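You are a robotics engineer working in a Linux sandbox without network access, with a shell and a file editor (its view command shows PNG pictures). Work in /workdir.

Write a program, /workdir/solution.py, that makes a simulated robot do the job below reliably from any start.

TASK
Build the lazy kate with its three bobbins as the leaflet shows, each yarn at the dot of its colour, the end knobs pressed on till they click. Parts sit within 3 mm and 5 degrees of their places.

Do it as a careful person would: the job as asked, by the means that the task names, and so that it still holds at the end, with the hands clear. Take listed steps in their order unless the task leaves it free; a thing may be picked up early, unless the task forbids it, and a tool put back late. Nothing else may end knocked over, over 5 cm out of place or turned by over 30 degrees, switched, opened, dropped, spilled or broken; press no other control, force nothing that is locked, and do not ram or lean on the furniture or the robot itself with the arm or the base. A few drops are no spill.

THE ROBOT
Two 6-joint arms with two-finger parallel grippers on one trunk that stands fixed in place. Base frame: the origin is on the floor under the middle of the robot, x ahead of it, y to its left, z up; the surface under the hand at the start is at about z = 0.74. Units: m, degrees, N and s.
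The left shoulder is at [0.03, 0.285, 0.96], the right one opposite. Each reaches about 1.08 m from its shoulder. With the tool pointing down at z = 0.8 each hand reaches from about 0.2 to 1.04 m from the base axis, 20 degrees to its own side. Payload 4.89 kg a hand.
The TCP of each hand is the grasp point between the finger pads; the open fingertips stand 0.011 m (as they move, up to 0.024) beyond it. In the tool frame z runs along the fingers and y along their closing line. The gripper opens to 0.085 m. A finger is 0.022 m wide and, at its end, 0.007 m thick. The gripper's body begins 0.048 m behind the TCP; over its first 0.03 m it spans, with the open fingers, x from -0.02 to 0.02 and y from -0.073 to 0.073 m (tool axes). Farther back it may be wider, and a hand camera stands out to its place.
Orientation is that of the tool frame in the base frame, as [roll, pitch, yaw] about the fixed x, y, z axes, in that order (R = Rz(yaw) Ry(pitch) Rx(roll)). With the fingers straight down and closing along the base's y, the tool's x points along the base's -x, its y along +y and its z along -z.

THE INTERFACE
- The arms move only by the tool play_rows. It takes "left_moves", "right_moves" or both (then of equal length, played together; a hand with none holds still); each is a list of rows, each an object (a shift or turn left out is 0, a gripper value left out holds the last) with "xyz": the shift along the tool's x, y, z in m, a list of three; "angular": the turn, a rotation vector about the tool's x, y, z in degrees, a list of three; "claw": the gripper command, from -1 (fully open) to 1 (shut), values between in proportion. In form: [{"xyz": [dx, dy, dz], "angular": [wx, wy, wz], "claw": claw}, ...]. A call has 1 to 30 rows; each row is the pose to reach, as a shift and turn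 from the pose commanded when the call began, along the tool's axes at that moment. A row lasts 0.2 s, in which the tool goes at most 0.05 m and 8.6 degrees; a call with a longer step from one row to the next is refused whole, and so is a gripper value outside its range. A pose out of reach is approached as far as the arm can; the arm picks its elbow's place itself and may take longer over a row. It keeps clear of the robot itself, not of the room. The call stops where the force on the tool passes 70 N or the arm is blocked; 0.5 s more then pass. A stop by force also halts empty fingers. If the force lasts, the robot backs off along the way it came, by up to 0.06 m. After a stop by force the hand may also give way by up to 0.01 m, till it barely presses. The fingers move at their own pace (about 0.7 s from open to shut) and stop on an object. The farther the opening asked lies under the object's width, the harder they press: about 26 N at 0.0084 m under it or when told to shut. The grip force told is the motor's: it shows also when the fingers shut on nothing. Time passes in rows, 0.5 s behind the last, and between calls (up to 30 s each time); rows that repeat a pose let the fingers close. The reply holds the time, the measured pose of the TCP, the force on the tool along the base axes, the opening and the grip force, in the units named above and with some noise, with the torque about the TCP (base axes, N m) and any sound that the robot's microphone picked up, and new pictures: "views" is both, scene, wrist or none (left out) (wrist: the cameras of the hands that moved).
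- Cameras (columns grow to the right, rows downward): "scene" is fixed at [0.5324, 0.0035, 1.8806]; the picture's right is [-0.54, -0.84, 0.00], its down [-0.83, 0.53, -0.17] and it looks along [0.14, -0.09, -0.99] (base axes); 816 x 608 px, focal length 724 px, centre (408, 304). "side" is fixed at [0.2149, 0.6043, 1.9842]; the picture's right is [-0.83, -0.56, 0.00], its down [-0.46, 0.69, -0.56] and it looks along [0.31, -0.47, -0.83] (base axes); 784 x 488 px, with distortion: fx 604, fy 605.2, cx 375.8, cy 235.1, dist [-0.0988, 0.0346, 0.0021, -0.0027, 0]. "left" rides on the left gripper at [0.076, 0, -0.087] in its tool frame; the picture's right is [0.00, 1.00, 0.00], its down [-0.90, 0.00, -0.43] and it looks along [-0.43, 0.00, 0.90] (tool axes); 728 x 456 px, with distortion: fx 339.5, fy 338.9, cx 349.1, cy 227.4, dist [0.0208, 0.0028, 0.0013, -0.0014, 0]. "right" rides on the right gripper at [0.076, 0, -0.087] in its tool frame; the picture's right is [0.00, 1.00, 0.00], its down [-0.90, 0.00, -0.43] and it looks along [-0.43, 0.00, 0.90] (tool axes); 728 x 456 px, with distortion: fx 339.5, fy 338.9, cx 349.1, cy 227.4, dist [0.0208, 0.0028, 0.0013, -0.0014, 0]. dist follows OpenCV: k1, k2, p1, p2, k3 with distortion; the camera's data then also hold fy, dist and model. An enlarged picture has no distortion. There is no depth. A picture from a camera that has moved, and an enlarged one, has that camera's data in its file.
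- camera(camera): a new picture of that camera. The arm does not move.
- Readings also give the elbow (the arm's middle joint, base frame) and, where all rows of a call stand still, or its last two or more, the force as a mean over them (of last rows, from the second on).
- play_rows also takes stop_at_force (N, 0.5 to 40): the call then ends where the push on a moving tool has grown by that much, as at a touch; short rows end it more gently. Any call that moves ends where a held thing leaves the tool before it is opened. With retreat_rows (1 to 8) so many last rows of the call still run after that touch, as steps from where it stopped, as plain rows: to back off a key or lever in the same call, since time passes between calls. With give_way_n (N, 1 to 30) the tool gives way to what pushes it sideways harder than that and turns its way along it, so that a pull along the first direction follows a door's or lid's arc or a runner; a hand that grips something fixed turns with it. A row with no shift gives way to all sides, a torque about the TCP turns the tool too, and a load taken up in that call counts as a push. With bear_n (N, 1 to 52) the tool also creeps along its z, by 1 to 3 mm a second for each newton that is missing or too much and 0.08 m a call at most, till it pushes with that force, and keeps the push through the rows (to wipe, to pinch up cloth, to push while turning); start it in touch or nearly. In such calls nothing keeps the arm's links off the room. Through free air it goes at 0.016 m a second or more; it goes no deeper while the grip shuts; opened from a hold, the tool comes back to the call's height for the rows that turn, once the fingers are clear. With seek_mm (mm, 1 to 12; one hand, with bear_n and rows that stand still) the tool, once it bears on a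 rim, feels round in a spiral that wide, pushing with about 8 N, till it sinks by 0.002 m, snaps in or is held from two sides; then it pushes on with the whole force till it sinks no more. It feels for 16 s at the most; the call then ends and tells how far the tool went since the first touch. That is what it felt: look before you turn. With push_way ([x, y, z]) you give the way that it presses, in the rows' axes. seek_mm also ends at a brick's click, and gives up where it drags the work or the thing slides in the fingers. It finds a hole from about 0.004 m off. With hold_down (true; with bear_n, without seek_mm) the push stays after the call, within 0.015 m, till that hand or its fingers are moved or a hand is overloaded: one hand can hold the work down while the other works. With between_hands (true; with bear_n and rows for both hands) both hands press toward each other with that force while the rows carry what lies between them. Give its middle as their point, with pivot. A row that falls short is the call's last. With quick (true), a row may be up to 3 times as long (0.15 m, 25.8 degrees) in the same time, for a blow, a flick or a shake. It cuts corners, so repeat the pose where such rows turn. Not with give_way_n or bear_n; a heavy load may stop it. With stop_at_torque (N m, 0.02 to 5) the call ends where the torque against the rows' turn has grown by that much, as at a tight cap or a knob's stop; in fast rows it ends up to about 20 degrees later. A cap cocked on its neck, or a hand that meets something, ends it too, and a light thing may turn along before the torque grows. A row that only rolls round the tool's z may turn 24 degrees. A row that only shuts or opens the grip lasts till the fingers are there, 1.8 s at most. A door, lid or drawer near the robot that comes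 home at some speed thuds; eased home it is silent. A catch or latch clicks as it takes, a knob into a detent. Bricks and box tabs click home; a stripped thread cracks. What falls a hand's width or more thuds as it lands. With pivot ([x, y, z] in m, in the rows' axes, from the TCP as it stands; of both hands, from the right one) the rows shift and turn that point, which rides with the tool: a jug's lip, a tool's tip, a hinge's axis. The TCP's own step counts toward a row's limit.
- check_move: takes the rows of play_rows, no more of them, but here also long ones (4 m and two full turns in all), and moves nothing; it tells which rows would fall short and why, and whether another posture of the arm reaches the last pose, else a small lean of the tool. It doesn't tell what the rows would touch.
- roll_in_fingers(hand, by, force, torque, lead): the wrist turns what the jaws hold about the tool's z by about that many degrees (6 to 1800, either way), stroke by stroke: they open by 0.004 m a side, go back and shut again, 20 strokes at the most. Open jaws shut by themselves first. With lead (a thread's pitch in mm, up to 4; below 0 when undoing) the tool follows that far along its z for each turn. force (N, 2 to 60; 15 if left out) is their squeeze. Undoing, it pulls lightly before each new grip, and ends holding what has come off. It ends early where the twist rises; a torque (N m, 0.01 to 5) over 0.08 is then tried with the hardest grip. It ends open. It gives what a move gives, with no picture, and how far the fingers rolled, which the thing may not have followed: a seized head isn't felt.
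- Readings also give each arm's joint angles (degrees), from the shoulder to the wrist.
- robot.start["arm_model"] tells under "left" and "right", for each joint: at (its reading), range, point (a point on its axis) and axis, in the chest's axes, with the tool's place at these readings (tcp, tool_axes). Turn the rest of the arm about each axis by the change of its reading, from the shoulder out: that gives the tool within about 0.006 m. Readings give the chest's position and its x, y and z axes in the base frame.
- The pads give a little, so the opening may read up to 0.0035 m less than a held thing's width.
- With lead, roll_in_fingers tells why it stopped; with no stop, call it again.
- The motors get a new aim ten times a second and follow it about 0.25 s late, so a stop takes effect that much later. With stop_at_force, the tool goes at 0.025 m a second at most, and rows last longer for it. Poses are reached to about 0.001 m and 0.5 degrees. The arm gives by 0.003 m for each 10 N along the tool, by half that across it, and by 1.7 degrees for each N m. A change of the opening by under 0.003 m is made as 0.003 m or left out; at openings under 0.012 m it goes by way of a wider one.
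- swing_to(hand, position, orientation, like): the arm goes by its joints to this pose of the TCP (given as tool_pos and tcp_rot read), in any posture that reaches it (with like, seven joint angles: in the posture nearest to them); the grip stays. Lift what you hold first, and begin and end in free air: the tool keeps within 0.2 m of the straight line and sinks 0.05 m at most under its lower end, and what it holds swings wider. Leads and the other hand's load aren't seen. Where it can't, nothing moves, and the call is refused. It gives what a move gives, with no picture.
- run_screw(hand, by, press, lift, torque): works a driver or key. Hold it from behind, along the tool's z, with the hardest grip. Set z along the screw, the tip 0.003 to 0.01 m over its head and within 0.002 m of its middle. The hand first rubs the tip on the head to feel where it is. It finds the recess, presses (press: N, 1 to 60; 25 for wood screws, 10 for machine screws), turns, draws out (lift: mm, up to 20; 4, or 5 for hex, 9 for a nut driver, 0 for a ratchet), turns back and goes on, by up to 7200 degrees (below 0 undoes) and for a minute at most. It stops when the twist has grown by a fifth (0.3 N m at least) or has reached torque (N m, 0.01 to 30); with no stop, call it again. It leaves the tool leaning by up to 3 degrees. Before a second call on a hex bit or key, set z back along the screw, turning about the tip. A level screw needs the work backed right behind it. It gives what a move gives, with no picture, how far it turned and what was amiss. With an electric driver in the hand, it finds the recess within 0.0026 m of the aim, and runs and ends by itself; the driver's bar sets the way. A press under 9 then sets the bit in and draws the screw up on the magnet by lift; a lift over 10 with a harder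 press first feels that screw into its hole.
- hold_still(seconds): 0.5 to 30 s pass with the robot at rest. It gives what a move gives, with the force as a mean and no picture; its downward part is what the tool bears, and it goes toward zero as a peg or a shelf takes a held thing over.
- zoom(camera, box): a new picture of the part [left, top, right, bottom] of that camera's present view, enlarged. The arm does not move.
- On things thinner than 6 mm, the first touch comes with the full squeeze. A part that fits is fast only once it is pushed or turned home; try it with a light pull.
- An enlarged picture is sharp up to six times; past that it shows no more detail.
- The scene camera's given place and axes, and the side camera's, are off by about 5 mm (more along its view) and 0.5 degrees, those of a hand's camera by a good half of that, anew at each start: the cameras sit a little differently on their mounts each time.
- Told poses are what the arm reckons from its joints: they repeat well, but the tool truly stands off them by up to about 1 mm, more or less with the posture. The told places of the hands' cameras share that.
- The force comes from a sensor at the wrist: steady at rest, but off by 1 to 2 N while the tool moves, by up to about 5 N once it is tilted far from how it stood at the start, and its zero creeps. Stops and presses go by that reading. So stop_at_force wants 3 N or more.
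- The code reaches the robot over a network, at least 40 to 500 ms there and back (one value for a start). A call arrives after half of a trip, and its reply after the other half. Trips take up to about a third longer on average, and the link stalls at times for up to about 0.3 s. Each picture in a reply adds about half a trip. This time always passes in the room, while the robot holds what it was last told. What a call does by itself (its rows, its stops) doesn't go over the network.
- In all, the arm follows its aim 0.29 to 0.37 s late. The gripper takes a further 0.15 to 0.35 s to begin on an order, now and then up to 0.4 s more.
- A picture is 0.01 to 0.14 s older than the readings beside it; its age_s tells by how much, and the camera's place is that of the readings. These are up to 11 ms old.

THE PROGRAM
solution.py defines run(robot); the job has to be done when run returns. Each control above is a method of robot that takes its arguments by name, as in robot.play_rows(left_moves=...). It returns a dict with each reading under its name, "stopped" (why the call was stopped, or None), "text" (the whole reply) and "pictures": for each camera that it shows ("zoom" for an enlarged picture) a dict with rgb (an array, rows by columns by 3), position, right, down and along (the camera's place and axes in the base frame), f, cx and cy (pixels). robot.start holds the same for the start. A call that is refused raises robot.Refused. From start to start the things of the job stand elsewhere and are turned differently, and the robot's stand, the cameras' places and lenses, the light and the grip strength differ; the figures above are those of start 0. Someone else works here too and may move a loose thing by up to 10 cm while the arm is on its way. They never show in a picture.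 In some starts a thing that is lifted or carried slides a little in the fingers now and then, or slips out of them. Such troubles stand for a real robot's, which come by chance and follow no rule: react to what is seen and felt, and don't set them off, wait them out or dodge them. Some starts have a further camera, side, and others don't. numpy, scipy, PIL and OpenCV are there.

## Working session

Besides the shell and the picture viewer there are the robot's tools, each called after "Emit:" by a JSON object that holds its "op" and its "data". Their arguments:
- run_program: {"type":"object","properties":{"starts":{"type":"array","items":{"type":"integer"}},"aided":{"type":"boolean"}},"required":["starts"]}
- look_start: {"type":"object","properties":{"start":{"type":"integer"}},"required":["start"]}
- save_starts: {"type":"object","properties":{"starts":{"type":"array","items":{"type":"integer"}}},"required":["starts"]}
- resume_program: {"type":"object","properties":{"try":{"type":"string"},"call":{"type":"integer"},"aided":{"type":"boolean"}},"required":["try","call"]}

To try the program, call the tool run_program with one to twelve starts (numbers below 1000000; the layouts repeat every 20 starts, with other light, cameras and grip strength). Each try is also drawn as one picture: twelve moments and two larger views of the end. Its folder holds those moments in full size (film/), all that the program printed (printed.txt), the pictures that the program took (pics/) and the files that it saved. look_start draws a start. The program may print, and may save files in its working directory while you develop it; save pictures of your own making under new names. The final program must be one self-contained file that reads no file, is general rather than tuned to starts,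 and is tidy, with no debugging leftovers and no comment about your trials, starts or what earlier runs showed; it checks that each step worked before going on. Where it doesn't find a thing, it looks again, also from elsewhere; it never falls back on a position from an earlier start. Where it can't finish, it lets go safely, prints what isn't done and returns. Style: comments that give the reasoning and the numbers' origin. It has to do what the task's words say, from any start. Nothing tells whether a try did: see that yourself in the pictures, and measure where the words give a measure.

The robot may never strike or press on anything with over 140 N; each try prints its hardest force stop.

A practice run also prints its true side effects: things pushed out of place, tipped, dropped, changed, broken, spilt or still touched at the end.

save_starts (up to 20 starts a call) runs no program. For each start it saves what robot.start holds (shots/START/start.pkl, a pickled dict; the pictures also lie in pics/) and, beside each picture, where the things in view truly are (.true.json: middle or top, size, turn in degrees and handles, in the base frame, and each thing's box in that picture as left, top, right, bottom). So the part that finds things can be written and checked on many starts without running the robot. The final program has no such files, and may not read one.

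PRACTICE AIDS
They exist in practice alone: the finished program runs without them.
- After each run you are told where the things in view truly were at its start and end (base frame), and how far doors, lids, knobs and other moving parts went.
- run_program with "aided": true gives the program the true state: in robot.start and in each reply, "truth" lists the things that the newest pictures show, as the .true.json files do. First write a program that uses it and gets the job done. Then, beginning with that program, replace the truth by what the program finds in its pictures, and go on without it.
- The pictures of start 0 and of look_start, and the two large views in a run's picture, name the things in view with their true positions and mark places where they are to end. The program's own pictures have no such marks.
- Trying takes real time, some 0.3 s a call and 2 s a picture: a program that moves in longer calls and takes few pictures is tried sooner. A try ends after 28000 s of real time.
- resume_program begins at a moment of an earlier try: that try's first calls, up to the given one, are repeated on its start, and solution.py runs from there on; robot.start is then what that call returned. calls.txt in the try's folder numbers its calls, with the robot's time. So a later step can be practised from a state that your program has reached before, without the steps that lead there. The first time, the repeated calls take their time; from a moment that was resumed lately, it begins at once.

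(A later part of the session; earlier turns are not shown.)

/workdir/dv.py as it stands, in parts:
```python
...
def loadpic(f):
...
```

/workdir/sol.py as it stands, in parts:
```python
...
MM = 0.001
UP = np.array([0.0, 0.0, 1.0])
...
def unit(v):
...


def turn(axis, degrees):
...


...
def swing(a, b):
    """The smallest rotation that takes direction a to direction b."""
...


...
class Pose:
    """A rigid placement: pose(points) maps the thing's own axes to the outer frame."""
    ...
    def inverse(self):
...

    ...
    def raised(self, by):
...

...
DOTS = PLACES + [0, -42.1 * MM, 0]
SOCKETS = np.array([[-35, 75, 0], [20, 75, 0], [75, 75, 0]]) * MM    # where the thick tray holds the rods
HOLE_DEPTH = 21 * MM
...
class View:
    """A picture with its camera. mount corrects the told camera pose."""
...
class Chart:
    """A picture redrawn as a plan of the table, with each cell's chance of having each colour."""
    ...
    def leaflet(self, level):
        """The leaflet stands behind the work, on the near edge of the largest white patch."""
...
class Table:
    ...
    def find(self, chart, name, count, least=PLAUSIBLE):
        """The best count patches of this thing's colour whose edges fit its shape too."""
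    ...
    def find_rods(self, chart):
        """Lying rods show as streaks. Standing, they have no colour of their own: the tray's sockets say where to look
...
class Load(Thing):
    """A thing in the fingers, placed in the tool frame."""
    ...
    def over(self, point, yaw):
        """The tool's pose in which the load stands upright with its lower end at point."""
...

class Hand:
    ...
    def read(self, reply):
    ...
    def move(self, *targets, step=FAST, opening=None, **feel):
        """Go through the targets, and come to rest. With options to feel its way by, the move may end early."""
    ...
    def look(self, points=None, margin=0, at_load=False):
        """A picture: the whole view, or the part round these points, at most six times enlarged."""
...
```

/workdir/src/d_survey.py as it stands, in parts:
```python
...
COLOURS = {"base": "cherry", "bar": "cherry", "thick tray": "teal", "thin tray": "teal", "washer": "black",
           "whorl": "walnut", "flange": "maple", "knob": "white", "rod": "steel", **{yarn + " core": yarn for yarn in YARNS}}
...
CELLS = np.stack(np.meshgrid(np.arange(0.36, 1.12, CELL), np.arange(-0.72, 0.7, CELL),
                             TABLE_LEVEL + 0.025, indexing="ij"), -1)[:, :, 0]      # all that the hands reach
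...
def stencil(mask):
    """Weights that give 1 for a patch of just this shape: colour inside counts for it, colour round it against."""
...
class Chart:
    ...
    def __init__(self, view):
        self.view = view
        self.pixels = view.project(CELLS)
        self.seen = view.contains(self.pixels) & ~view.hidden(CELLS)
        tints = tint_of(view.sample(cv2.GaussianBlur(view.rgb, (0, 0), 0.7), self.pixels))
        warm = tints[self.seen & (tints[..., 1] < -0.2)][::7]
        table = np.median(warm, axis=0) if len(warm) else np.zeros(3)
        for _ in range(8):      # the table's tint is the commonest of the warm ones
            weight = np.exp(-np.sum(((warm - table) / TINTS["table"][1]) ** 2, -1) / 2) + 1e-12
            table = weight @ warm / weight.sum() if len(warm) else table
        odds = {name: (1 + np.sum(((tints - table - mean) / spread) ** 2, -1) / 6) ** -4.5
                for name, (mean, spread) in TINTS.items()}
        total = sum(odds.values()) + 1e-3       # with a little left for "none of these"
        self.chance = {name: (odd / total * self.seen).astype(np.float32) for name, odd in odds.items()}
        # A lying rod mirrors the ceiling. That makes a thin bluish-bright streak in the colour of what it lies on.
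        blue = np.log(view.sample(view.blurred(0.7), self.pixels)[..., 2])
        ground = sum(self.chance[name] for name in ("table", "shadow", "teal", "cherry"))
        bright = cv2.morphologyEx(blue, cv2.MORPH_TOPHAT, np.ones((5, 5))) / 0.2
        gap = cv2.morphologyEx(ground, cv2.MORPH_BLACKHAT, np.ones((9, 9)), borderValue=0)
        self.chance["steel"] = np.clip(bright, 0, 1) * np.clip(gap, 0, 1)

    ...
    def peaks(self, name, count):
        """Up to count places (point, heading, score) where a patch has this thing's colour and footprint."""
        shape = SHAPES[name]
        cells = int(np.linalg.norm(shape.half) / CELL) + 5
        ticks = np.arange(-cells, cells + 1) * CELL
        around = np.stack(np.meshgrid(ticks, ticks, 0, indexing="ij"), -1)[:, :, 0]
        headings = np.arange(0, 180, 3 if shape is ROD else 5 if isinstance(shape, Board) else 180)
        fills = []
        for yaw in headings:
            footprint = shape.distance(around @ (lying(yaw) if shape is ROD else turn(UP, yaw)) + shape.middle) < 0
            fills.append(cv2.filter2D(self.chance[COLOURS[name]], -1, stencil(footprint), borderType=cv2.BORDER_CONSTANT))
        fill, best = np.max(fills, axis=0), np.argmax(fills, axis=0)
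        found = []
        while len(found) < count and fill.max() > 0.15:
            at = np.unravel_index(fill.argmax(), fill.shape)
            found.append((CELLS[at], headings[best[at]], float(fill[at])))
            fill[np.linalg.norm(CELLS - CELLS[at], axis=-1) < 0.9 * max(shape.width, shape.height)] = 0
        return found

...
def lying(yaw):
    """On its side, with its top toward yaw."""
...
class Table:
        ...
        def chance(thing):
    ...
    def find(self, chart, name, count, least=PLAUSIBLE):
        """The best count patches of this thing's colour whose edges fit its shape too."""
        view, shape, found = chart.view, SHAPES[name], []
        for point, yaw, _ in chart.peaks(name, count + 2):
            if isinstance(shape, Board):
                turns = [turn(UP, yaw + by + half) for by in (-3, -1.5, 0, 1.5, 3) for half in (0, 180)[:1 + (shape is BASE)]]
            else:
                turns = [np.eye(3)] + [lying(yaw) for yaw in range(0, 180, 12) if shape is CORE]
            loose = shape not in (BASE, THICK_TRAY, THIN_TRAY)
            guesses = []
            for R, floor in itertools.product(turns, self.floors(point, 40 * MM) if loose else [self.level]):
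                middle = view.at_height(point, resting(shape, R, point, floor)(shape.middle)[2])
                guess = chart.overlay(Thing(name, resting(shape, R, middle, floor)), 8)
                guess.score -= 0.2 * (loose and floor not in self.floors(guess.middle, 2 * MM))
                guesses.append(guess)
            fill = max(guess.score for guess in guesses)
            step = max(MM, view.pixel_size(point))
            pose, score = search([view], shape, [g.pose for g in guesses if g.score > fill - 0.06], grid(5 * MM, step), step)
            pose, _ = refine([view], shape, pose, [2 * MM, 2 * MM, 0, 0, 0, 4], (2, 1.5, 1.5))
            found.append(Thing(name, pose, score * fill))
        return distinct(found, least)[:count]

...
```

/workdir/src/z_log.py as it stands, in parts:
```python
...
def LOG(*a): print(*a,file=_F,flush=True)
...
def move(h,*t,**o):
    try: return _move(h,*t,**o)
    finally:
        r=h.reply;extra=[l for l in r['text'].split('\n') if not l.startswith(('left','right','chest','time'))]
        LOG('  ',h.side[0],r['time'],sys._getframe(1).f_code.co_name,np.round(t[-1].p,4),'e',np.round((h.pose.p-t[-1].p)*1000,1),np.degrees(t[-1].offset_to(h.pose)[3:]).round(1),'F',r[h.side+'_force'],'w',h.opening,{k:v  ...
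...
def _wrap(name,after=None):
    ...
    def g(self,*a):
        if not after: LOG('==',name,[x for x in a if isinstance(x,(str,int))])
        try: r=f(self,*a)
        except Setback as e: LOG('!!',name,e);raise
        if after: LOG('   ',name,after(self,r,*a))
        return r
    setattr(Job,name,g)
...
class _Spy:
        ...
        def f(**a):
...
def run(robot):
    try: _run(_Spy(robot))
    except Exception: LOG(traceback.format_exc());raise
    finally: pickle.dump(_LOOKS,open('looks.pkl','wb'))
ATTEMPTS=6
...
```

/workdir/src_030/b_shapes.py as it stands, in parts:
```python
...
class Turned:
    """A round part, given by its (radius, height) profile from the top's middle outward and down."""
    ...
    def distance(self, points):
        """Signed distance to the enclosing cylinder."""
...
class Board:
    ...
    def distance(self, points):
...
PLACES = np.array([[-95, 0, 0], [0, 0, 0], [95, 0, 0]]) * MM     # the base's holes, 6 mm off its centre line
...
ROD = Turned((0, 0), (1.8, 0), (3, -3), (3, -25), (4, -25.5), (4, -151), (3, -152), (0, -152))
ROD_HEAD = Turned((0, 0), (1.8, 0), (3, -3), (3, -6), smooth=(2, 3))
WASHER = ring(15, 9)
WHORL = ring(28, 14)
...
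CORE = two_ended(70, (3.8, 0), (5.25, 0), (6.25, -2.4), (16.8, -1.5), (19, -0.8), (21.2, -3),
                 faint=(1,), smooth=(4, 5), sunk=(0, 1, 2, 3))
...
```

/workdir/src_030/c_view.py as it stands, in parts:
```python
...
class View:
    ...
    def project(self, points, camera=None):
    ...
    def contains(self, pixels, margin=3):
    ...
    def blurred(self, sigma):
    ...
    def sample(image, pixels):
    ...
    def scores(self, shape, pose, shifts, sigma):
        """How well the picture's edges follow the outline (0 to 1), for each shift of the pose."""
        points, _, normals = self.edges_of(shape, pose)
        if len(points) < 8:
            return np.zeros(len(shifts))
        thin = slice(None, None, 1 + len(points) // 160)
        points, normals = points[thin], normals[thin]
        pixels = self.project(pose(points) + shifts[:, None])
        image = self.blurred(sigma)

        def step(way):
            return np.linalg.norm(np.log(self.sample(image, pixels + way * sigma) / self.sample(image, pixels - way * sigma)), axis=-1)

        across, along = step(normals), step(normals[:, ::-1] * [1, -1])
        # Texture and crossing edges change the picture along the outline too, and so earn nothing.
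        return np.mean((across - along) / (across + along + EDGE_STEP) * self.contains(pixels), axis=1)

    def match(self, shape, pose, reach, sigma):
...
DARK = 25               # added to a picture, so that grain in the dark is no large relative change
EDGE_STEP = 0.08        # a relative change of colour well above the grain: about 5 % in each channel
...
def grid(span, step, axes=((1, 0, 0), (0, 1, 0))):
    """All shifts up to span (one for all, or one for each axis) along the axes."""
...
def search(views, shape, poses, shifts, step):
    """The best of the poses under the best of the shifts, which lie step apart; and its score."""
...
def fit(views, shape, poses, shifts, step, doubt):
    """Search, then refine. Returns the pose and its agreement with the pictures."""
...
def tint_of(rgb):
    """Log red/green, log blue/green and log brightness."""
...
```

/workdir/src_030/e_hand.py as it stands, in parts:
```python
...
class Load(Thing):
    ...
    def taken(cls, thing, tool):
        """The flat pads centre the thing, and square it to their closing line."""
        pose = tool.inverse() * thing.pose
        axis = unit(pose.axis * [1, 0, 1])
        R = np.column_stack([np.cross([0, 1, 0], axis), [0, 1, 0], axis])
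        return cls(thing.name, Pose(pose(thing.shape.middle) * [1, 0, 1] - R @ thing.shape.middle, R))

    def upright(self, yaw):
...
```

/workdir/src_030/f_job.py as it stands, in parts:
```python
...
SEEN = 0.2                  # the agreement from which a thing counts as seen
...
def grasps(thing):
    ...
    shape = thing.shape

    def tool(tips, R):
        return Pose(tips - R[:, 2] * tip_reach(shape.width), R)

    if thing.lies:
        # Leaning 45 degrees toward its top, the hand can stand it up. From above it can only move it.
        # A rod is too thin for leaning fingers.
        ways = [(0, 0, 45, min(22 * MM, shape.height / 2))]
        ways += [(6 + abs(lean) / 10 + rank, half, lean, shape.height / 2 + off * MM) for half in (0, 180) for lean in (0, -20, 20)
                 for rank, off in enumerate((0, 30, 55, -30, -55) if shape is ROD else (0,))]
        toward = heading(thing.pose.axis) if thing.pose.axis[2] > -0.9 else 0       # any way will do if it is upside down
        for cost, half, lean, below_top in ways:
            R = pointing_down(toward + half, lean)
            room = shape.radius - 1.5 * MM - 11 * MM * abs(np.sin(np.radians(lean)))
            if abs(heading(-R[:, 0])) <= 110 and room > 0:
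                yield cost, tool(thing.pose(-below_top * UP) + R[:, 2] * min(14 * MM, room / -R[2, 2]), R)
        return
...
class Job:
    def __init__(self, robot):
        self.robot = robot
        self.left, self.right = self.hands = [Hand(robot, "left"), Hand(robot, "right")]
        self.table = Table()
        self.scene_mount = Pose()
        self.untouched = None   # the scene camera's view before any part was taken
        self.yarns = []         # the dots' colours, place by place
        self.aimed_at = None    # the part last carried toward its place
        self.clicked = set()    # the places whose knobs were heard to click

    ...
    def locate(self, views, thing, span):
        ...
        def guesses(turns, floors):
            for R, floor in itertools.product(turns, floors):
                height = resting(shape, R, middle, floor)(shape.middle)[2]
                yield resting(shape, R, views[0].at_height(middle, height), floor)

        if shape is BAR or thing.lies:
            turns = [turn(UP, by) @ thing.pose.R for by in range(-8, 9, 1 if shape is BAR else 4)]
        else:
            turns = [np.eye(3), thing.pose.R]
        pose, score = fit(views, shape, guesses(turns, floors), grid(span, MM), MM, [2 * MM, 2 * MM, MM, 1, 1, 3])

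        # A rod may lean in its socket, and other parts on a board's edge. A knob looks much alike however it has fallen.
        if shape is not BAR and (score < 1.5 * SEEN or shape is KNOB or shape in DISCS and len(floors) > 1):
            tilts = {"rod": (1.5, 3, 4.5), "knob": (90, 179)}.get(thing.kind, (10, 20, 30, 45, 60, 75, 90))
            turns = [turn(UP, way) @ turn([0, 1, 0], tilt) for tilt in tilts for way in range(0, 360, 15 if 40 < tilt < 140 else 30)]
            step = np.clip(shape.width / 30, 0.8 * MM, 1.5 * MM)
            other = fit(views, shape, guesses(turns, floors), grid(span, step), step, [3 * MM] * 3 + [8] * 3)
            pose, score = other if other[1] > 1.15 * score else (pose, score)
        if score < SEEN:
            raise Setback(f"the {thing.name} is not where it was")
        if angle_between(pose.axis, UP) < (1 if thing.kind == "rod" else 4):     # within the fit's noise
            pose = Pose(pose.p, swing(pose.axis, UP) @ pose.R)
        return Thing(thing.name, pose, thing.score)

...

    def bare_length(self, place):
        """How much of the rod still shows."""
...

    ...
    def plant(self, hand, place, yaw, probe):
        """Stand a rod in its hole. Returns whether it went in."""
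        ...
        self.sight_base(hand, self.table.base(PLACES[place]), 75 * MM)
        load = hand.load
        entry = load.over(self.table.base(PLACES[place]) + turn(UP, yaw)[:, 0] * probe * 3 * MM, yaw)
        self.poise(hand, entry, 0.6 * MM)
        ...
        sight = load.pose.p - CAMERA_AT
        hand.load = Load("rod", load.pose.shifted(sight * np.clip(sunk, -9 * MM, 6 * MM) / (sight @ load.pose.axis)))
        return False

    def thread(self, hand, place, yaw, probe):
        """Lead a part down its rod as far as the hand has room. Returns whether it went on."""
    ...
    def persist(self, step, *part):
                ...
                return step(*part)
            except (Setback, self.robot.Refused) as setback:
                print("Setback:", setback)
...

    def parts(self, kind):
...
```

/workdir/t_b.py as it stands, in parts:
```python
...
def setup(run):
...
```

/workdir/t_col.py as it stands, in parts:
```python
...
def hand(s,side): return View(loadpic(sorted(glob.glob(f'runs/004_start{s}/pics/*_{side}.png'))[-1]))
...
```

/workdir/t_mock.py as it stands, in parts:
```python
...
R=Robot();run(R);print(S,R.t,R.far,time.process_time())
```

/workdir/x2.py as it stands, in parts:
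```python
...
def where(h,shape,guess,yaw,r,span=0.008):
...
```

View /workdir/m1.png

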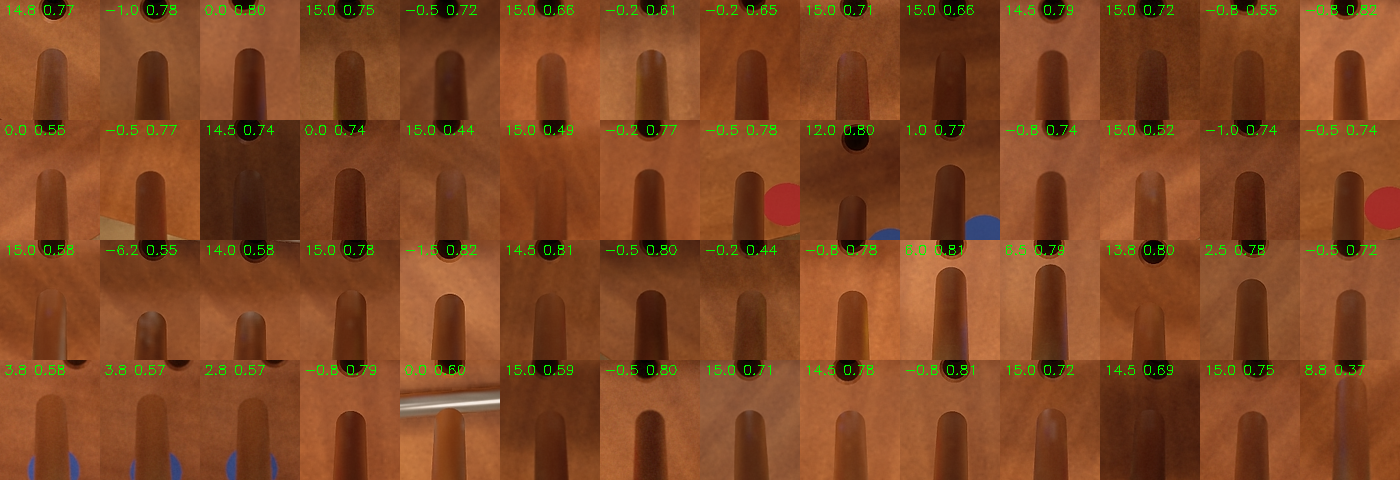

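```bash
cd /workdir; for s in 202 204 205 207; do echo "#### $s"; grep -B14 -m1 '!! add' runs/030_start$s/log.txt | grep -v options | cut -c1-210; grep -A4 -m1 '!! add' runs/030_start$s/log.txt | grep look_round | tr '|' '\n' | grep -i "washer\|whorl\|core"; grep "prepare (" runs/030_start$s/log.txt | tr '|' '\n' | grep -i "washer\|whorl\|core"| tr '\n' ';'; done
```

```text
#### 202
   l 158.6 fly [0.6357 0.2586 0.9535] e [-1.4  0.6 -1.3] [-0.3  0.1  0.3] F [0.3, 0.0, 0.1] w 0.0422 {'opening': np.float64(0.041999999999999996)} 
    look pick call 77
    fit locate 0.64 [0.636  0.2581 0.7761] d [ 0.2 -0.5 -0.8] lean [ 0.2 -0. ] n2 0.1s
    locate washer [0.636  0.2581 0.7716] axis [-0.  0.  1.]
   l 161.8 hover_over [0.636  0.2581 0.8101] e [-0.4 -0.4 -0.9] [-0.3  0.1  0.3] F [-0.4, -0.2, 0.4] w 0.0422  
    look pick call 80
    fit locate 0.01 [0.6359 0.2581 0.7761] d [ 0.2  0.  -0.7] lean [ 0.2 -0. ] n2 0.1s
    fit locate 0.02 [0.6351 0.2572 0.7791] d [ 2.6 -4.7 -6.2] lean [-1.6 -7.8] n132 1.1s
!! locate the washer is not where it was
!! pick the washer is not where it was
!! add the washer is not where it was
 washer [0.65  0.208 0.772] 0.58 
 washer [0.776 0.255 0.772] 0.57 
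 washer [0.706 0.257 0.772] 0.56 
 whorl [ 0.623 -0.369  0.759] 0.44 
 whorl [ 0.595 -0.462  0.759] 0.41 
 whorl [ 0.619 -0.282  0.759] 0.35 
 red core [ 0.792 -0.335  0.787] 0.58 
 yellow core [ 0.828 -0.473  0.787] 0.54 
 blue core [ 0.793 -0.273  0.787] 0.55 
 washer [0.636 0.259 0.772] 0.59 ; washer [0.776 0.255 0.772] 0.57 ; washer [0.706 0.257 0.772] 0.56 ; whorl [ 0.623 -0.369  0.759] 0.45 ; whorl [ 0.595 -0.462  0.759] 0.41 ; whorl [ 0.619 -0.282  0.759] 0.35 ; red core [ 0.792 -0.335  0.787] 0.57 ; yellow core [ 0.828 -0.473  0.787] 0.53 ; blue core [ 0.793 -0.273  0.787] 0.54 ;#### 204
   l 290.6 fly [0.33 0.55 1.12] e [-1.7 -0.6 -2.2] [-0.2 -0.2  0.3] F [0.1, -0.6, 0.3] w 0.0424 {'opening': None} 
   r 294.6 fly [ 0.582  -0.3603  0.9543] e [-0.2  0.9  0.2] [-0.   0.1  0.3] F [0.2, -1.0, 0.4] w 0.0684 {'opening': np.float64(0.068)} 
    look pick call 128
    fit locate 0.57 [ 0.5835 -0.36    0.7656] d [ 1.6  0.4 -1. ] lean [-0.3 -0.1] n2 0.1s
    locate whorl [ 0.5835 -0.36    0.7586] axis [-0. -0.  1.]
   r 298.8 hover_over [ 0.5835 -0.36    0.7942] e [-0.3 -0.7  0.1] [-0.  -0.   0.3] F [-0.2, -0.7, 0.3] w 0.0684  
    look pick call 131
    fit locate 0.05 [ 0.5836 -0.36    0.7664] d [ 0.3 -0.1 -0.2] lean [-0.8 -0. ] n2 0.1s
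    fit locate 0.11 [ 0.5786 -0.3598  0.7764] d [ 1.2 -5.9 -7.4] lean [-20.    4.6] n132 0.8s
!! locate the whorl is not where it was
!! pick the whorl is not where it was
!! add the whorl is not where it was
 washer [0.555 0.004 0.777] 1.00 
 washer [0.642 0.043 0.777] 1.00 
 washer [0.728 0.081 0.777] 1.00 
 whorl [ 0.572 -0.265  0.76 ] 0.43 
 whorl [ 0.603 -0.339  0.76 ] 0.42 
 whorl [ 0.572 -0.178  0.76 ] 0.36 
 red core [ 0.746 -0.266  0.788] 0.59 
 yellow core [ 0.781 -0.39   0.788] 0.51 
 blue core [ 0.746 -0.179  0.788] 0.56 
 washer [0.59  0.315 0.773] 0.58 ; washer [0.725 0.352 0.773] 0.56 ; washer [0.657 0.334 0.773] 0.56 ; whorl [ 0.582 -0.36   0.76 ] 0.43 ; whorl [ 0.572 -0.265  0.76 ] 0.43 ; whorl [ 0.572 -0.178  0.76 ] 0.35 ; red core [ 0.746 -0.266  0.788] 0.60 ; yellow core [ 0.781 -0.39   0.788] 0.51 ; blue core [ 0.747 -0.179  0.788] 0.55 ;#### 205
   r 378.8 fly [ 0.8919 -0.3197  0.9549] e [-1.1 -1.4  0.5] [-0.1 -0.1 -0.5] F [-0.8, 0.0, 0.8] w 0.0548 {'opening': np.float64(0.054400000000000004)} 
    look pick call 197
    fit locate 0.61 [ 0.8899 -0.323   0.8112] d [-2.1 -3.3 -0. ] lean [-0.3  0.4] n2 0.1s
    locate yellow core [ 0.8899 -0.323   0.7762] axis [-0.  0.  1.]
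   r 381.7 hover_over [ 0.8899 -0.323   0.8432] e [-1.5 -0.4  0.5] [-0.1 -0.1  0.1] F [-0.3, 0.4, 0.4] w 0.0544  
    look pick call 200
    fit locate 0.52 [ 0.8898 -0.3231  0.8118] d [-0.1 -0.1  0.6] lean [-0.6 -0.2] n2 0.1s
    locate yellow core [ 0.8898 -0.3231  0.7768] axis [-0. -0.  1.]
   r 385.3 pick [ 0.8898 -0.3231  0.8087] e [-0.9 -0.2  0.5] [-0.1 -0.1  0.1] F [0.5, -0.2, 1.0] w 0.0548 {'stop_at_force': 8} 
   r 387.4 pick [ 0.8894 -0.3232  0.8089] e [-0.5  0.   0.2] [-0.1 -0.1  0.1] F [0.5, 0.0, 0.9] w 0.0 {'opening': 0} 
   r 389.6 pick [ 0.8892 -0.3232  0.809 ] e [-0.3  0.   0.1] [-0. -0.  0.] F [0.7, -0.1, 1.1] w 0.0544 {'opening': np.float64(0.054400000000000004)} 
!! pick the fingers did not close on the yellow core
!! add the fingers did not close on the yellow core
 washer [0.59  0.095 0.778] 1.00 
 washer [0.664 0.035 0.778] 1.00 
 washer [ 0.738 -0.025  0.778] 1.00 
 whorl [0.59  0.095 0.789] 1.00 
 whorl [0.664 0.035 0.789] 1.00 
 whorl [ 0.738 -0.025  0.789] 1.00 
 red core [0.59  0.095 0.831] 1.00 
 yellow core [ 0.953 -0.325  0.776] 0.55 
 blue core [ 0.791 -0.181  0.788] 0.59 
 washer [0.774 0.32  0.774] 0.61 ; washer [0.704 0.314 0.774] 0.60 ; washer [0.634 0.307 0.774] 0.56 ; whorl [ 0.617 -0.189  0.76 ] 0.43 ; whorl [ 0.621 -0.276  0.76 ] 0.39 ; whorl [ 0.626 -0.381  0.76 ] 0.34 ; red core [ 0.804 -0.328  0.788] 0.58 ; yellow core [ 0.892 -0.32   0.776] 0.57 ; blue core [ 0.791 -0.181  0.788] 0.59 ;#### 207
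   r 358.5 fly [ 0.7466 -0.3158  0.963 ] e [-0.3 -0.7  0.4] [ 0.3 -0.  -0.1] F [0.2, 0.3, 0.9] w 0.0543 {'opening': np.float64(0.054400000000000004)} 
    look pick call 175
    fit locate 0.68 [ 0.7467 -0.3159  0.8215] d [ 0.2 -0.1  0.5] lean [0.  0.4] n2 0.1s
    locate red core [ 0.7467 -0.3159  0.7865] axis [0. 0. 1.]
   r 361.6 hover_over [ 0.7467 -0.3159  0.8535] e [ 0.2 -0.3 -0.5] [-0.  -0.2 -0.1] F [-0.1, -0.4, 1.5] w 0.0543  
    look pick call 178
    fit locate 0.63 [ 0.747  -0.3157  0.8209] d [ 0.1  0.2 -0.1] lean [0.2 0.5] n2 0.1s
    locate red core [ 0.747  -0.3157  0.7859] axis [0. 0. 1.]
   r 366.2 pick [ 0.747  -0.3157  0.8178] e [-0.1 -0.6  0.4] [-0.  -0.2 -0.1] F [0.2, 0.0, 1.4] w 0.0543 {'stop_at_force': 8} 
   r 368.7 pick [ 0.747  -0.3159  0.818 ] e [-0.2 -0.5  0.3] [-0.1 -0.  -0.1] F [-0.1, 0.3, 1.0] w 0.042 {'opening': 0} 
    pick [-0.2  0.  -2.6] [-0.1 -0. ]
   r 371.4 fly [ 0.5676 -0.0215  0.9994] e [ 167.5 -273.6    6.8] [-0.3  0.3 -0.1] F [0.2, 0.2, 1.2] w 0.0 {'opening': None} ['stopped in row 8 (right hand): the held thing left the tool; the commanded pose is 
!! add the red core has left the fingers
 washer [ 0.533 -0.022  0.775] 1.00 
 washer [ 0.628 -0.014  0.775] 1.00 
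 washer [ 0.722 -0.006  0.775] 1.00 
 whorl [ 0.533 -0.022  0.787] 1.00 
 whorl [ 0.628 -0.014  0.787] 1.00 
 whorl [ 0.722 -0.006  0.787] 1.00 
 red core [ 0.745 -0.317  0.786] 0.57 
 yellow core [ 0.819 -0.4    0.774] 0.54 
 blue core [ 0.728 -0.232  0.786] 0.54 
 washer [0.685 0.247 0.771] 0.56 ; washer [0.546 0.266 0.771] 0.45 ; washer [0.616 0.257 0.771] 0.35 ; whorl [ 0.534 -0.397  0.758] 0.43 ; whorl [ 0.569 -0.282  0.758] 0.38 ; whorl [ 0.577 -0.192  0.758] 0.32 ; red core [ 0.747 -0.316  0.786] 0.56 ; yellow core [ 0.819 -0.4    0.774] 0.54 ; blue core [ 0.728 -0.232  0.786] 0.54 ;
```

```bash
cd /workdir; python - <<'E'
import re
def sub(f,a,b):
    s=open(f).read();assert s.count(a)==1,(f,a,s.count(a));open(f,'w').write(s.replace(a,b))
sub('src/c_view.py','''        pixels = self.project(pose(points) + shifts[:, None])
        image = self.blurred(sigma)

        def step(way):
            return np.linalg.norm(np.log(self.sample(image, pixels + way * sigma) / self.sample(image, pixels - way * sigma)), axis=-1)

        across, along = step(normals), step(normals[:, ::-1] * [1, -1])
        # Texture and crossing edges change the picture along the outline too, and so earn nothing.
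        return np.mean((across - along) / (across + along + EDGE_STEP) * self.contains(pixels), axis=1)
''','''        image, scores = self.blurred(sigma), []
        for first in range(0, len(shifts), 256):        # in batches, to keep the arrays small
            pixels = self.project(pose(points) + shifts[first:first + 256, None])
            across, along = [np.linalg.norm(np.log(self.sample(image, pixels + way) / self.sample(image, pixels - way)), axis=-1)
                             for way in (sigma * normals, sigma * normals[:, ::-1] * [1, -1])]
            # Texture and crossing edges change the picture along the outline too, and so earn nothing.
            scores.append(np.mean((across - along) / (across + along + EDGE_STEP) * self.contains(pixels), axis=1))
        return np.concatenate(scores)
''')
sub('src/d_survey.py','''        headings = np.arange(0, 180, 3 if shape is ROD else 5 if isinstance(shape, Board) else 180)
        fills = []
        for yaw in headings:
            footprint = shape.distance(around @ (lying(yaw) if shape is ROD else turn(UP, yaw)) + shape.middle) < 0
            fills.append(cv2.filter2D(self.chance[COLOURS[name]], -1, stencil(footprint), borderType=cv2.BORDER_CONSTANT))
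        fill, best = np.max(fills, axis=0), np.argmax(fills, axis=0)
        found = []
''','''        fill, best, found = 0, 0, []
        for yaw in range(0, 180, 3 if shape is ROD else 5 if isinstance(shape, Board) else 180):
            footprint = shape.distance(around @ (lying(yaw) if shape is ROD else turn(UP, yaw)) + shape.middle) < 0
            turned = cv2.filter2D(self.chance[COLOURS[name]], -1, stencil(footprint), borderType=cv2.BORDER_CONSTANT)
            fill, best = np.maximum(turned, fill), np.where(turned > fill, yaw, best)
''')
sub('src/d_survey.py','found.append((CELLS[at], headings[best[at]], float(fill[at])))','found.append((CELLS[at], best[at], float(fill[at])))')
sub('src/d_survey.py','for yaw in range(0, 180, 12) if shape is CORE','for yaw in range(-84, 90, 12) if shape is CORE')
sub('src/d_survey.py','''tints = tint_of(view.sample(cv2.GaussianBlur(view.rgb, (0, 0), 0.7), self.pixels))''','''tints = tint_of(view.sample(view.blurred(0.7), self.pixels) - DARK)''')
sub('src/f_job.py','''        pose, score = fit(views, shape, guesses(turns, floors), grid(span, MM), MM, [2 * MM, 2 * MM, MM, 1, 1, 3])
''','''        step = min(MM, shape.width / 16)        # or a rod's tip is taken for its shoulder
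        pose, score = fit(views, shape, guesses(turns, floors), grid(span, step), step, [2 * MM, 2 * MM, MM, 1, 1, 3])
''')
sub('src/f_job.py','''{"rod": (1.5, 3, 4.5), "knob": (90, 179)}''','''{"rod": (1.5,), "knob": (90, 179)}''')
sub('src/f_job.py','''np.clip(shape.width / 30, 0.8 * MM, 1.5 * MM)''','''np.clip(shape.width / 30, 0.5 * MM, 1.5 * MM)''')
sub('src/b_shapes.py','''WASHER = ring''','''ROD_FOOT = Turned((4, -147), (4, -151), (3, -152), smooth=(0, 1, 2))
WASHER = ring''')
sub('src/f_job.py','''    def bare_length(self, place):''','''    def gauge_foot(self, hand, waiting):
        """Measure a rod's slant between the pads on its foot. That shows but faintly against the
        wood, so it is seen against two patches of it, to either side of the hole."""
        load, views = hand.load, []
        for side in (-1, 1):
            hand.move(waiting * Pose([0, side * 14 * MM, 0]))
            view = hand.look(hand.pose(load.foot), 24 * MM, at_load=True)
            view.camera, view.blockers = hand.pose.inverse() * view.camera, []      # the foot rests in the tool frame
            views.append(view)
        shifts = grid(np.array([16, 1.5]) * MM, 0.3 * MM, load.pose.R.T[:2])
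        pose, score = search(views, ROD_FOOT, [load.pose], shifts, 0.3 * MM)
        if score > 1.5 * SEEN:
            axis = load.pose.p - pose(-ROD.height * UP)
            hand.load = Load("rod", Pose(load.pose.p, swing(load.pose.axis, axis) @ load.pose.R))

    def bare_length(self, place):''')
sub('src/f_job.py','''        load = hand.load
        entry = load.over(self.table.base(PLACES[place]) +''','''        load, waiting = hand.load, hand.aim
        entry = load.over(self.table.base(PLACES[place]) +''')
sub('src/f_job.py','''(sight @ load.pose.axis)))
        return False''','''(sight @ load.pose.axis)))
        hand.move(hand.aim.raised(40 * MM), step=15 * MM)
        self.gauge_foot(hand, waiting)
        return False''')
E
cat t_mock.py | head -80; cat x8.py x9.py build.py
```

```text
from dv import *
import sys,os
os.makedirs('/tmp/mock',exist_ok=True)
src=open('sol.py').read();S=int(sys.argv[1])
start=pickle.load(open(f'shots/{S}/start.pkl','rb'));scene=loadpic(sorted(glob.glob(f'runs/004_start{S}/pics/*_scene.png'))[-1]);tr=truth(S)
exec(src)
class Robot:
    class Refused(Exception):pass
    def __init__(s):
        s.start=start;s.r={k:v for k,v in start.items() if k!='pictures'};s.r['text']='heard: snap';s.r['stopped']=None;s.t=0
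    def play_rows(s,**k):
        side='left' if 'left_moves' in k else 'right';rows=k[side+'_moves'];assert 0<len(rows)<=30
        P=Pose(s.r[side+'_tool_pos'],Rotation.from_euler('xyz',s.r[side+'_tcp_rot'],degrees=True).as_matrix());last=P
        for r in rows:
            Q=P*Pose(r['xyz'],Rotation.from_rotvec(r['angular'],degrees=True).as_matrix());d=last.offset_to(Q);assert np.linalg.norm(d[:3])<=.05 and np.degrees(np.linalg.norm(d[3:]))<=8.6;last=Q
            w_=Q([0,0,-.242])-[.06,.42*(1 if side=='left' else -1),.96];s.far=max(getattr(s,'far',0),np.linalg.norm(w_))
            if np.linalg.norm(w_)>.906: LOG('FAR',round(np.linalg.norm(w_),3))
            if 'claw' in r:
                w=(1-r['claw'])/2*.085;s.r[side+'_width']=w if w>0 else max(0,s.r[side+'_width']-SPARE)
        s.t+=len(rows)*.2+1;s.r['time']=round(s.t,1)
        s.r[side+'_tool_pos']=Q.p;s.r[side+'_tcp_rot']=Rotation.from_matrix(Q.R).as_euler('xyz',degrees=True);return dict(s.r)
    def hold_still(s,seconds): return dict(s.r)
    def check_move(s,**k): return {'text':'ok'}
    def camera(s,camera): return {'pictures':{camera:scene if camera=='scene' else start['pictures'][camera]}}
    def zoom(s,camera,box): return {'pictures':{'zoom':start['pictures'][camera]}}
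real=fit
def fit(views,shape,poses,shifts,step,doubt):
    poses=list(poses)
    if views[0].size[0]==scene['rgb'].shape[1] and views[0].camera.p[2]>1.5: return real(views,shape,poses,shifts,step,doubt)
    return poses[len(poses)//2],0.6
def cal(s,h):
    t=[t for t in tr if 'base' in t['name']][0];Q=turn(UP,t['yaw']);s.table.base=Pose(np.r_[t['centre'][:2],0.772]+Q@[0,0.006,0],Q)
    v=View(scene);p,_=real([v],BASE,[s.table.base],grid(.024,.002),.002,[.01,.01,.015,.5,.5,1]);v.camera=s.table.base*p.inverse()*v.camera
    return [v]
Job.calibrate=cal
Job.locate=lambda s,v,t,span:t
_new=clearance
def old(tool, opening, things):
    boxes, points = gripper(round(opening / MM))
    points = tool(points)
    things = [thing for thing in things if thing.hull[:, 2].max() > points[:, 2].min()]
    if not things:
        return 1.0
    hulls = tool.inverse()(np.concatenate([thing.hull for thing in things]))
    return min([thing.distance(points).min() for thing in things] + [box.distance(hulls - at.p).min() for box, at in boxes])
if len(sys.argv)>2: clearance=old
os.chdir('/tmp/mock');exec(open('/workdir/src/z_log.py').read().replace("'log.txt'",f"'log{S}{sys.argv[2] if len(sys.argv)>2 else str()}.txt'"))
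R=Robot();run(R);print(S,R.t,R.far,time.process_time())
_rng=[None];_left=[3]
_insert=Job.insert
def insert(self,hand,place):
    if _rng[0] is None: _rng[0]=np.random.default_rng(int(abs(self.table.base.p[0])*1e6))
    rng=_rng[0];key=(hand.load.name,place);done=self.__dict__.setdefault('_done',set())
    if key not in done and rng.random()<{'bar':0.5}.get(hand.load.kind,0.25):
        done.add(key)
        _,yaw,waiting=self.stance(hand,hand.load,place);self.park(self.other(hand))
        high=hand.within_reach(hand.aim.raised(max(0,self.safe_level(hand,hand.aim)-hand.aim.p[2])))
        hand.move(hand.aim.raised(24*MM),step=12*MM)
        poses=hand.rows_to([high,hand.within_reach(waiting.raised(max(0,high.p[2]-waiting.p[2])))],FAST)[:30]
        k=int(rng.integers(0,max(1,len(poses)-1)))
        rows=[hand.row(p) for p in poses];rows[k]['claw']=float(np.clip(1-2*(hand.load.shape.width+0.01)/FULL_OPEN,-1,1))
        name=hand.load.name;hand.load=None
        hand.read(self.robot.play_rows(**{hand.side+'_moves':rows}));hand.aim=hand.pose
        LOG('!! DROP',name,k,len(poses),poses[min(k+1,len(poses)-1)].p)
        raise Setback('dropped '+name)
    done.add(key)
    return _insert(self,hand,place)
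Job.insert=insert
ATTEMPTS=7
CASES={411.8:('023_start160',1),666.8:('023_start161',1),79.2:('023_start164',3),576.6:('023_start165',2),614.3:('023_start167',1),812.2:('023_start162',1)}
import re,glob,json
def _resume_build(self):
    now=self.robot.start['time'];RUN,MORE=next(v for k,v in CASES.items() if abs(k-now)<3)
    adds=[];t=0
    for l in open(f'/workdir/runs/{RUN}/log.txt'):
        m=re.match(r'   [lr] ([\d.]+) ',l)
        if m and float(m.group(1))>now+0.2: break
        if l.startswith('== add'):
            a=tuple(eval(l[7:]))
            if a not in adds: adds.append(a)
    self.persist(self.prepare)
    f=sorted(glob.glob(f'/workdir/runs/{RUN}/pics/*_scene.png'))[2];d=json.load(open(f[:-3]+'json'));d['rgb']=cv2.imread(f)[:,:,::-1]
    self.untouched=View(d,self.scene_mount)
    for name,place in adds[:-1]:
        self.table.built[name,place]=Pose(PLACES[place]+TOPS[name.split()[-1]]*UP)
    self.look_round(1,adds[-1][0])
    todo=[adds[-1]]+[p for k in TOPS for p in self.parts(k) if p not in adds]
    for name,place in todo[:MORE]:
        self.persist(self.add,name,place)
        if name=='knob': self.persist(self.press,name,place)
Job.build=_resume_build
ATTEMPTS=4
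import glob,sys
skip=sys.argv[1:] 
src=''.join(open(f).read() for f in sorted(glob.glob('/workdir/src/[a-y]_*.py')))
open('/workdir/sol.py','w').write(src)
if len(sys.argv)>1: open('/workdir/solution.py','w').write(src+''.join('\n\n'+open(f).read() for f in sys.argv[1:] if f!='final'))
```

```bash
cd /workdir; python - <<'E'
def sub(f,a,b,n=1):
    s=open(f).read();assert s.count(a)==n,(f,a,s.count(a));open(f,'w').write(s.replace(a,b))
sub('src/f_job.py','except (Setback, self.robot.Refused) as setback:','except self.mishaps as setback:',2)
sub('src/f_job.py','''        self.left, self.right = self.hands''','''        # A picture that shows nothing of what is sought may also leave a sum with no answer.
        self.mishaps = Setback, robot.Refused, ValueError, IndexError, cv2.error
        self.left, self.right = self.hands''')
sub('src/z_log.py','''        except Setback as e: LOG('!!',name,e);raise
''','''        except Setback as e: LOG('!!',name,e);raise
        except Exception: LOG('!!',name,traceback.format_exc());raise
''')
open('src/z_log.py','a').write('''_wrap('gauge_foot',lambda s,r,h,w:f'{(h.load.pose.p*1000).round(1)} foot {(h.load.foot*1000).round(1)}')
''')
sub('src/z_log.py',"    finally: pickle.dump(_LOOKS,open('looks.pkl','wb'))","    finally:\n        pickle.dump(_LOOKS,open('looks.pkl','wb'));import resource;LOG('RSS',resource.getrusage(resource.RUSAGE_SELF).ru_maxrss//1024,'CPU',time.process_time())")
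E
cat > x7.py <<'E'
_pick=Job.pick
def pick(self,name,place):
    h=_pick(self,name,place)
    rng=np.random.default_rng(int(abs(self.table.base.p[0])*1e6)+place)
    by=rng.choice([-1,1])*rng.uniform(2,5);dz=rng.uniform(-2,2)*MM
    h.load=Load(name,Pose([0,0,dz],turn([0,1,0],by))*h.load.pose);LOG('!! FALSE',by,dz,h.load.foot*1000)
    return h
Job.pick=pick
def _b(self):
    self.persist(self.prepare)
    for name,place in self.parts('rod'): self.persist(self.add,name,place)
Job.build=_b
ATTEMPTS=2
E
python build.py src/z_log.py x7.py; for s in 1 6 8 9 13; do python t_mock.py $s; tail -1 /tmp/mock/log$s.txt; grep -c "== put_down" /tmp/mock/log$s.txt; done
```

```text
The lazy kate is built.
1 520.2000000000002 0.8930551711194227 34.950214323
RSS 275 CPU 34.950160413
2
The lazy kate is built.
6 527.8000000000002 0.8988287616637539 45.092874683
RSS 258 CPU 45.092850293
2
The lazy kate is built.
8 521.8000000000001 0.8992932128091692 57.255184476
RSS 257 CPU 57.255118056
2
The lazy kate is built.
9 507.00000000000017 0.8928989727077664 37.552513418
RSS 259 CPU 37.552465508
1
The lazy kate is built.
13 503.80000000000047 0.8909944247845538 40.894581225
RSS 259 CPU 40.894373125
1
```

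```bash
cd /workdir; for s in 1 6 8 9 13; do echo "## $s"; grep "== add\|== put_down\|pick \[ *-\?[0-9.]* *-\?[0-9.]* *-\?[0-9.]*\] \[" /tmp/mock/log$s.txt | grep -v "^   [lr]" | grep -B3 -A2 put_down | cut -c1-100; done; cat > t_m.py <<'E'
import tracemalloc
from t_b import *
t,mount,fs=setup('030_start202')
v=View(loadpic(fs[2]),mount)
def pk(n,f):
    tracemalloc.start();r=f();print(n,[x>>20 for x in tracemalloc.get_traced_memory()]);tracemalloc.stop();return r
c=pk('chart',lambda:Chart(v))
pk('leaflet',lambda:c.leaflet(t.level))
for n in('base','thick tray','red core','bar'): pk(n,lambda:t.find(c,n,1))
pk('rods',lambda:t.find_rods(c))
E
python t_m.py
```

```text
## 1
    pick [-0.  -0.  -3.1] [-0.  0.]
== add ['yellow core', 1]
    pick [-35.   -0.    7.9] [-57.3   0. ]
== put_down [1]
    pick [-15.6   0.   -7.6] [-40.5   0. ]
== put_down [1]
    pick [ 0.  -0.  -3.1] [0. 0.]
== add ['flange', 0]
## 6
    pick [-6.5 -0.  -2.2] [-14.8   0. ]
== add ['yellow core', 1]
    pick [-35.   -0.    7.9] [-57.3  -0. ]
== put_down [1]
    pick [-15.6  -0.   -7.6] [-40.5   0. ]
== put_down [1]
    pick [ 0.  -0.  -3.1] [-0. -0.]
== add ['flange', 0]
## 8
    pick [ 0.  -0.  -3.1] [0. 0.]
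== add ['yellow core', 1]
    pick [-35.   -0.    7.9] [-57.3   0. ]
== put_down [1]
    pick [-15.6  -0.   -7.6] [-40.5   0. ]
== put_down [1]
    pick [ 0.   0.  -3.1] [-0. -0.]
== add ['flange', 0]
## 9
    pick [-0.  -0.  -3.1] [-0.  0.]
== add ['blue core', 2]
    pick [-15.6   0.   -7.6] [-40.5  -0. ]
== put_down [2]
    pick [-0.   0.  -3.1] [-0. -0.]
== add ['flange', 0]
## 13
    pick [ 0.  -0.  -3.1] [0. 0.]
== add ['blue core', 2]
    pick [-15.6  -0.   -7.6] [-40.5  -0. ]
== put_down [2]
    pick [ 0.  -0.  -3.1] [-0.  0.]
== add ['flange', 0]
chart [16, 39]
leaflet [0, 1]
base [0, 13]
thick tray [0, 13]
red core [0, 13]
bar [0, 13]
rods [0, 13]
```

```bash
cd /workdir; python - <<'E'
def sub(f,a,b,n=1):
    s=open(f).read();assert s.count(a)==n,(f,a,s.count(a));open(f,'w').write(s.replace(a,b))
sub('src/d_survey.py','range(-84, 90, 12)','range(0, 180, 12)')
sub('src/f_job.py','''        ways = [(0, 0, 45, min(22 * MM, shape.height / 2))]
''','''        ways = [(0, 0, 45, min(22 * MM, shape.height / 2))] + [(0, 180, 45, shape.height - 22 * MM)] * (shape is CORE)
''')
sub('src/e_hand.py','''        axis = unit(pose.axis * [1, 0, 1])
''','''        axis = unit(pose.axis * [1, 0, 1])
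        if thing.shape is CORE and axis[2] > 0:     # either end will do as its top
            axis = -axis
''')
E
python build.py src/z_log.py x7.py; for s in 1 6 8 9 13; do python t_mock.py $s; tail -1 /tmp/mock/log$s.txt; grep -c "== put_down" /tmp/mock/log$s.txt; done
```

```text
The lazy kate is built.
1 520.2000000000002 0.8930551711194227 34.367947483
RSS 275 CPU 34.367903843
2
The lazy kate is built.
6 531.4000000000002 0.8988287616637539 45.399212952
RSS 258 CPU 45.399154562
2
The lazy kate is built.
8 521.8000000000001 0.8992932128091692 58.495174346
RSS 257 CPU 58.495143156
2
The lazy kate is built.
9 507.00000000000017 0.8928989727077664 38.23555258
RSS 259 CPU 38.23551257
1
The lazy kate is built.
13 503.80000000000047 0.8909944247845538 41.229849705
RSS 259 CPU 41.229807245
1
```

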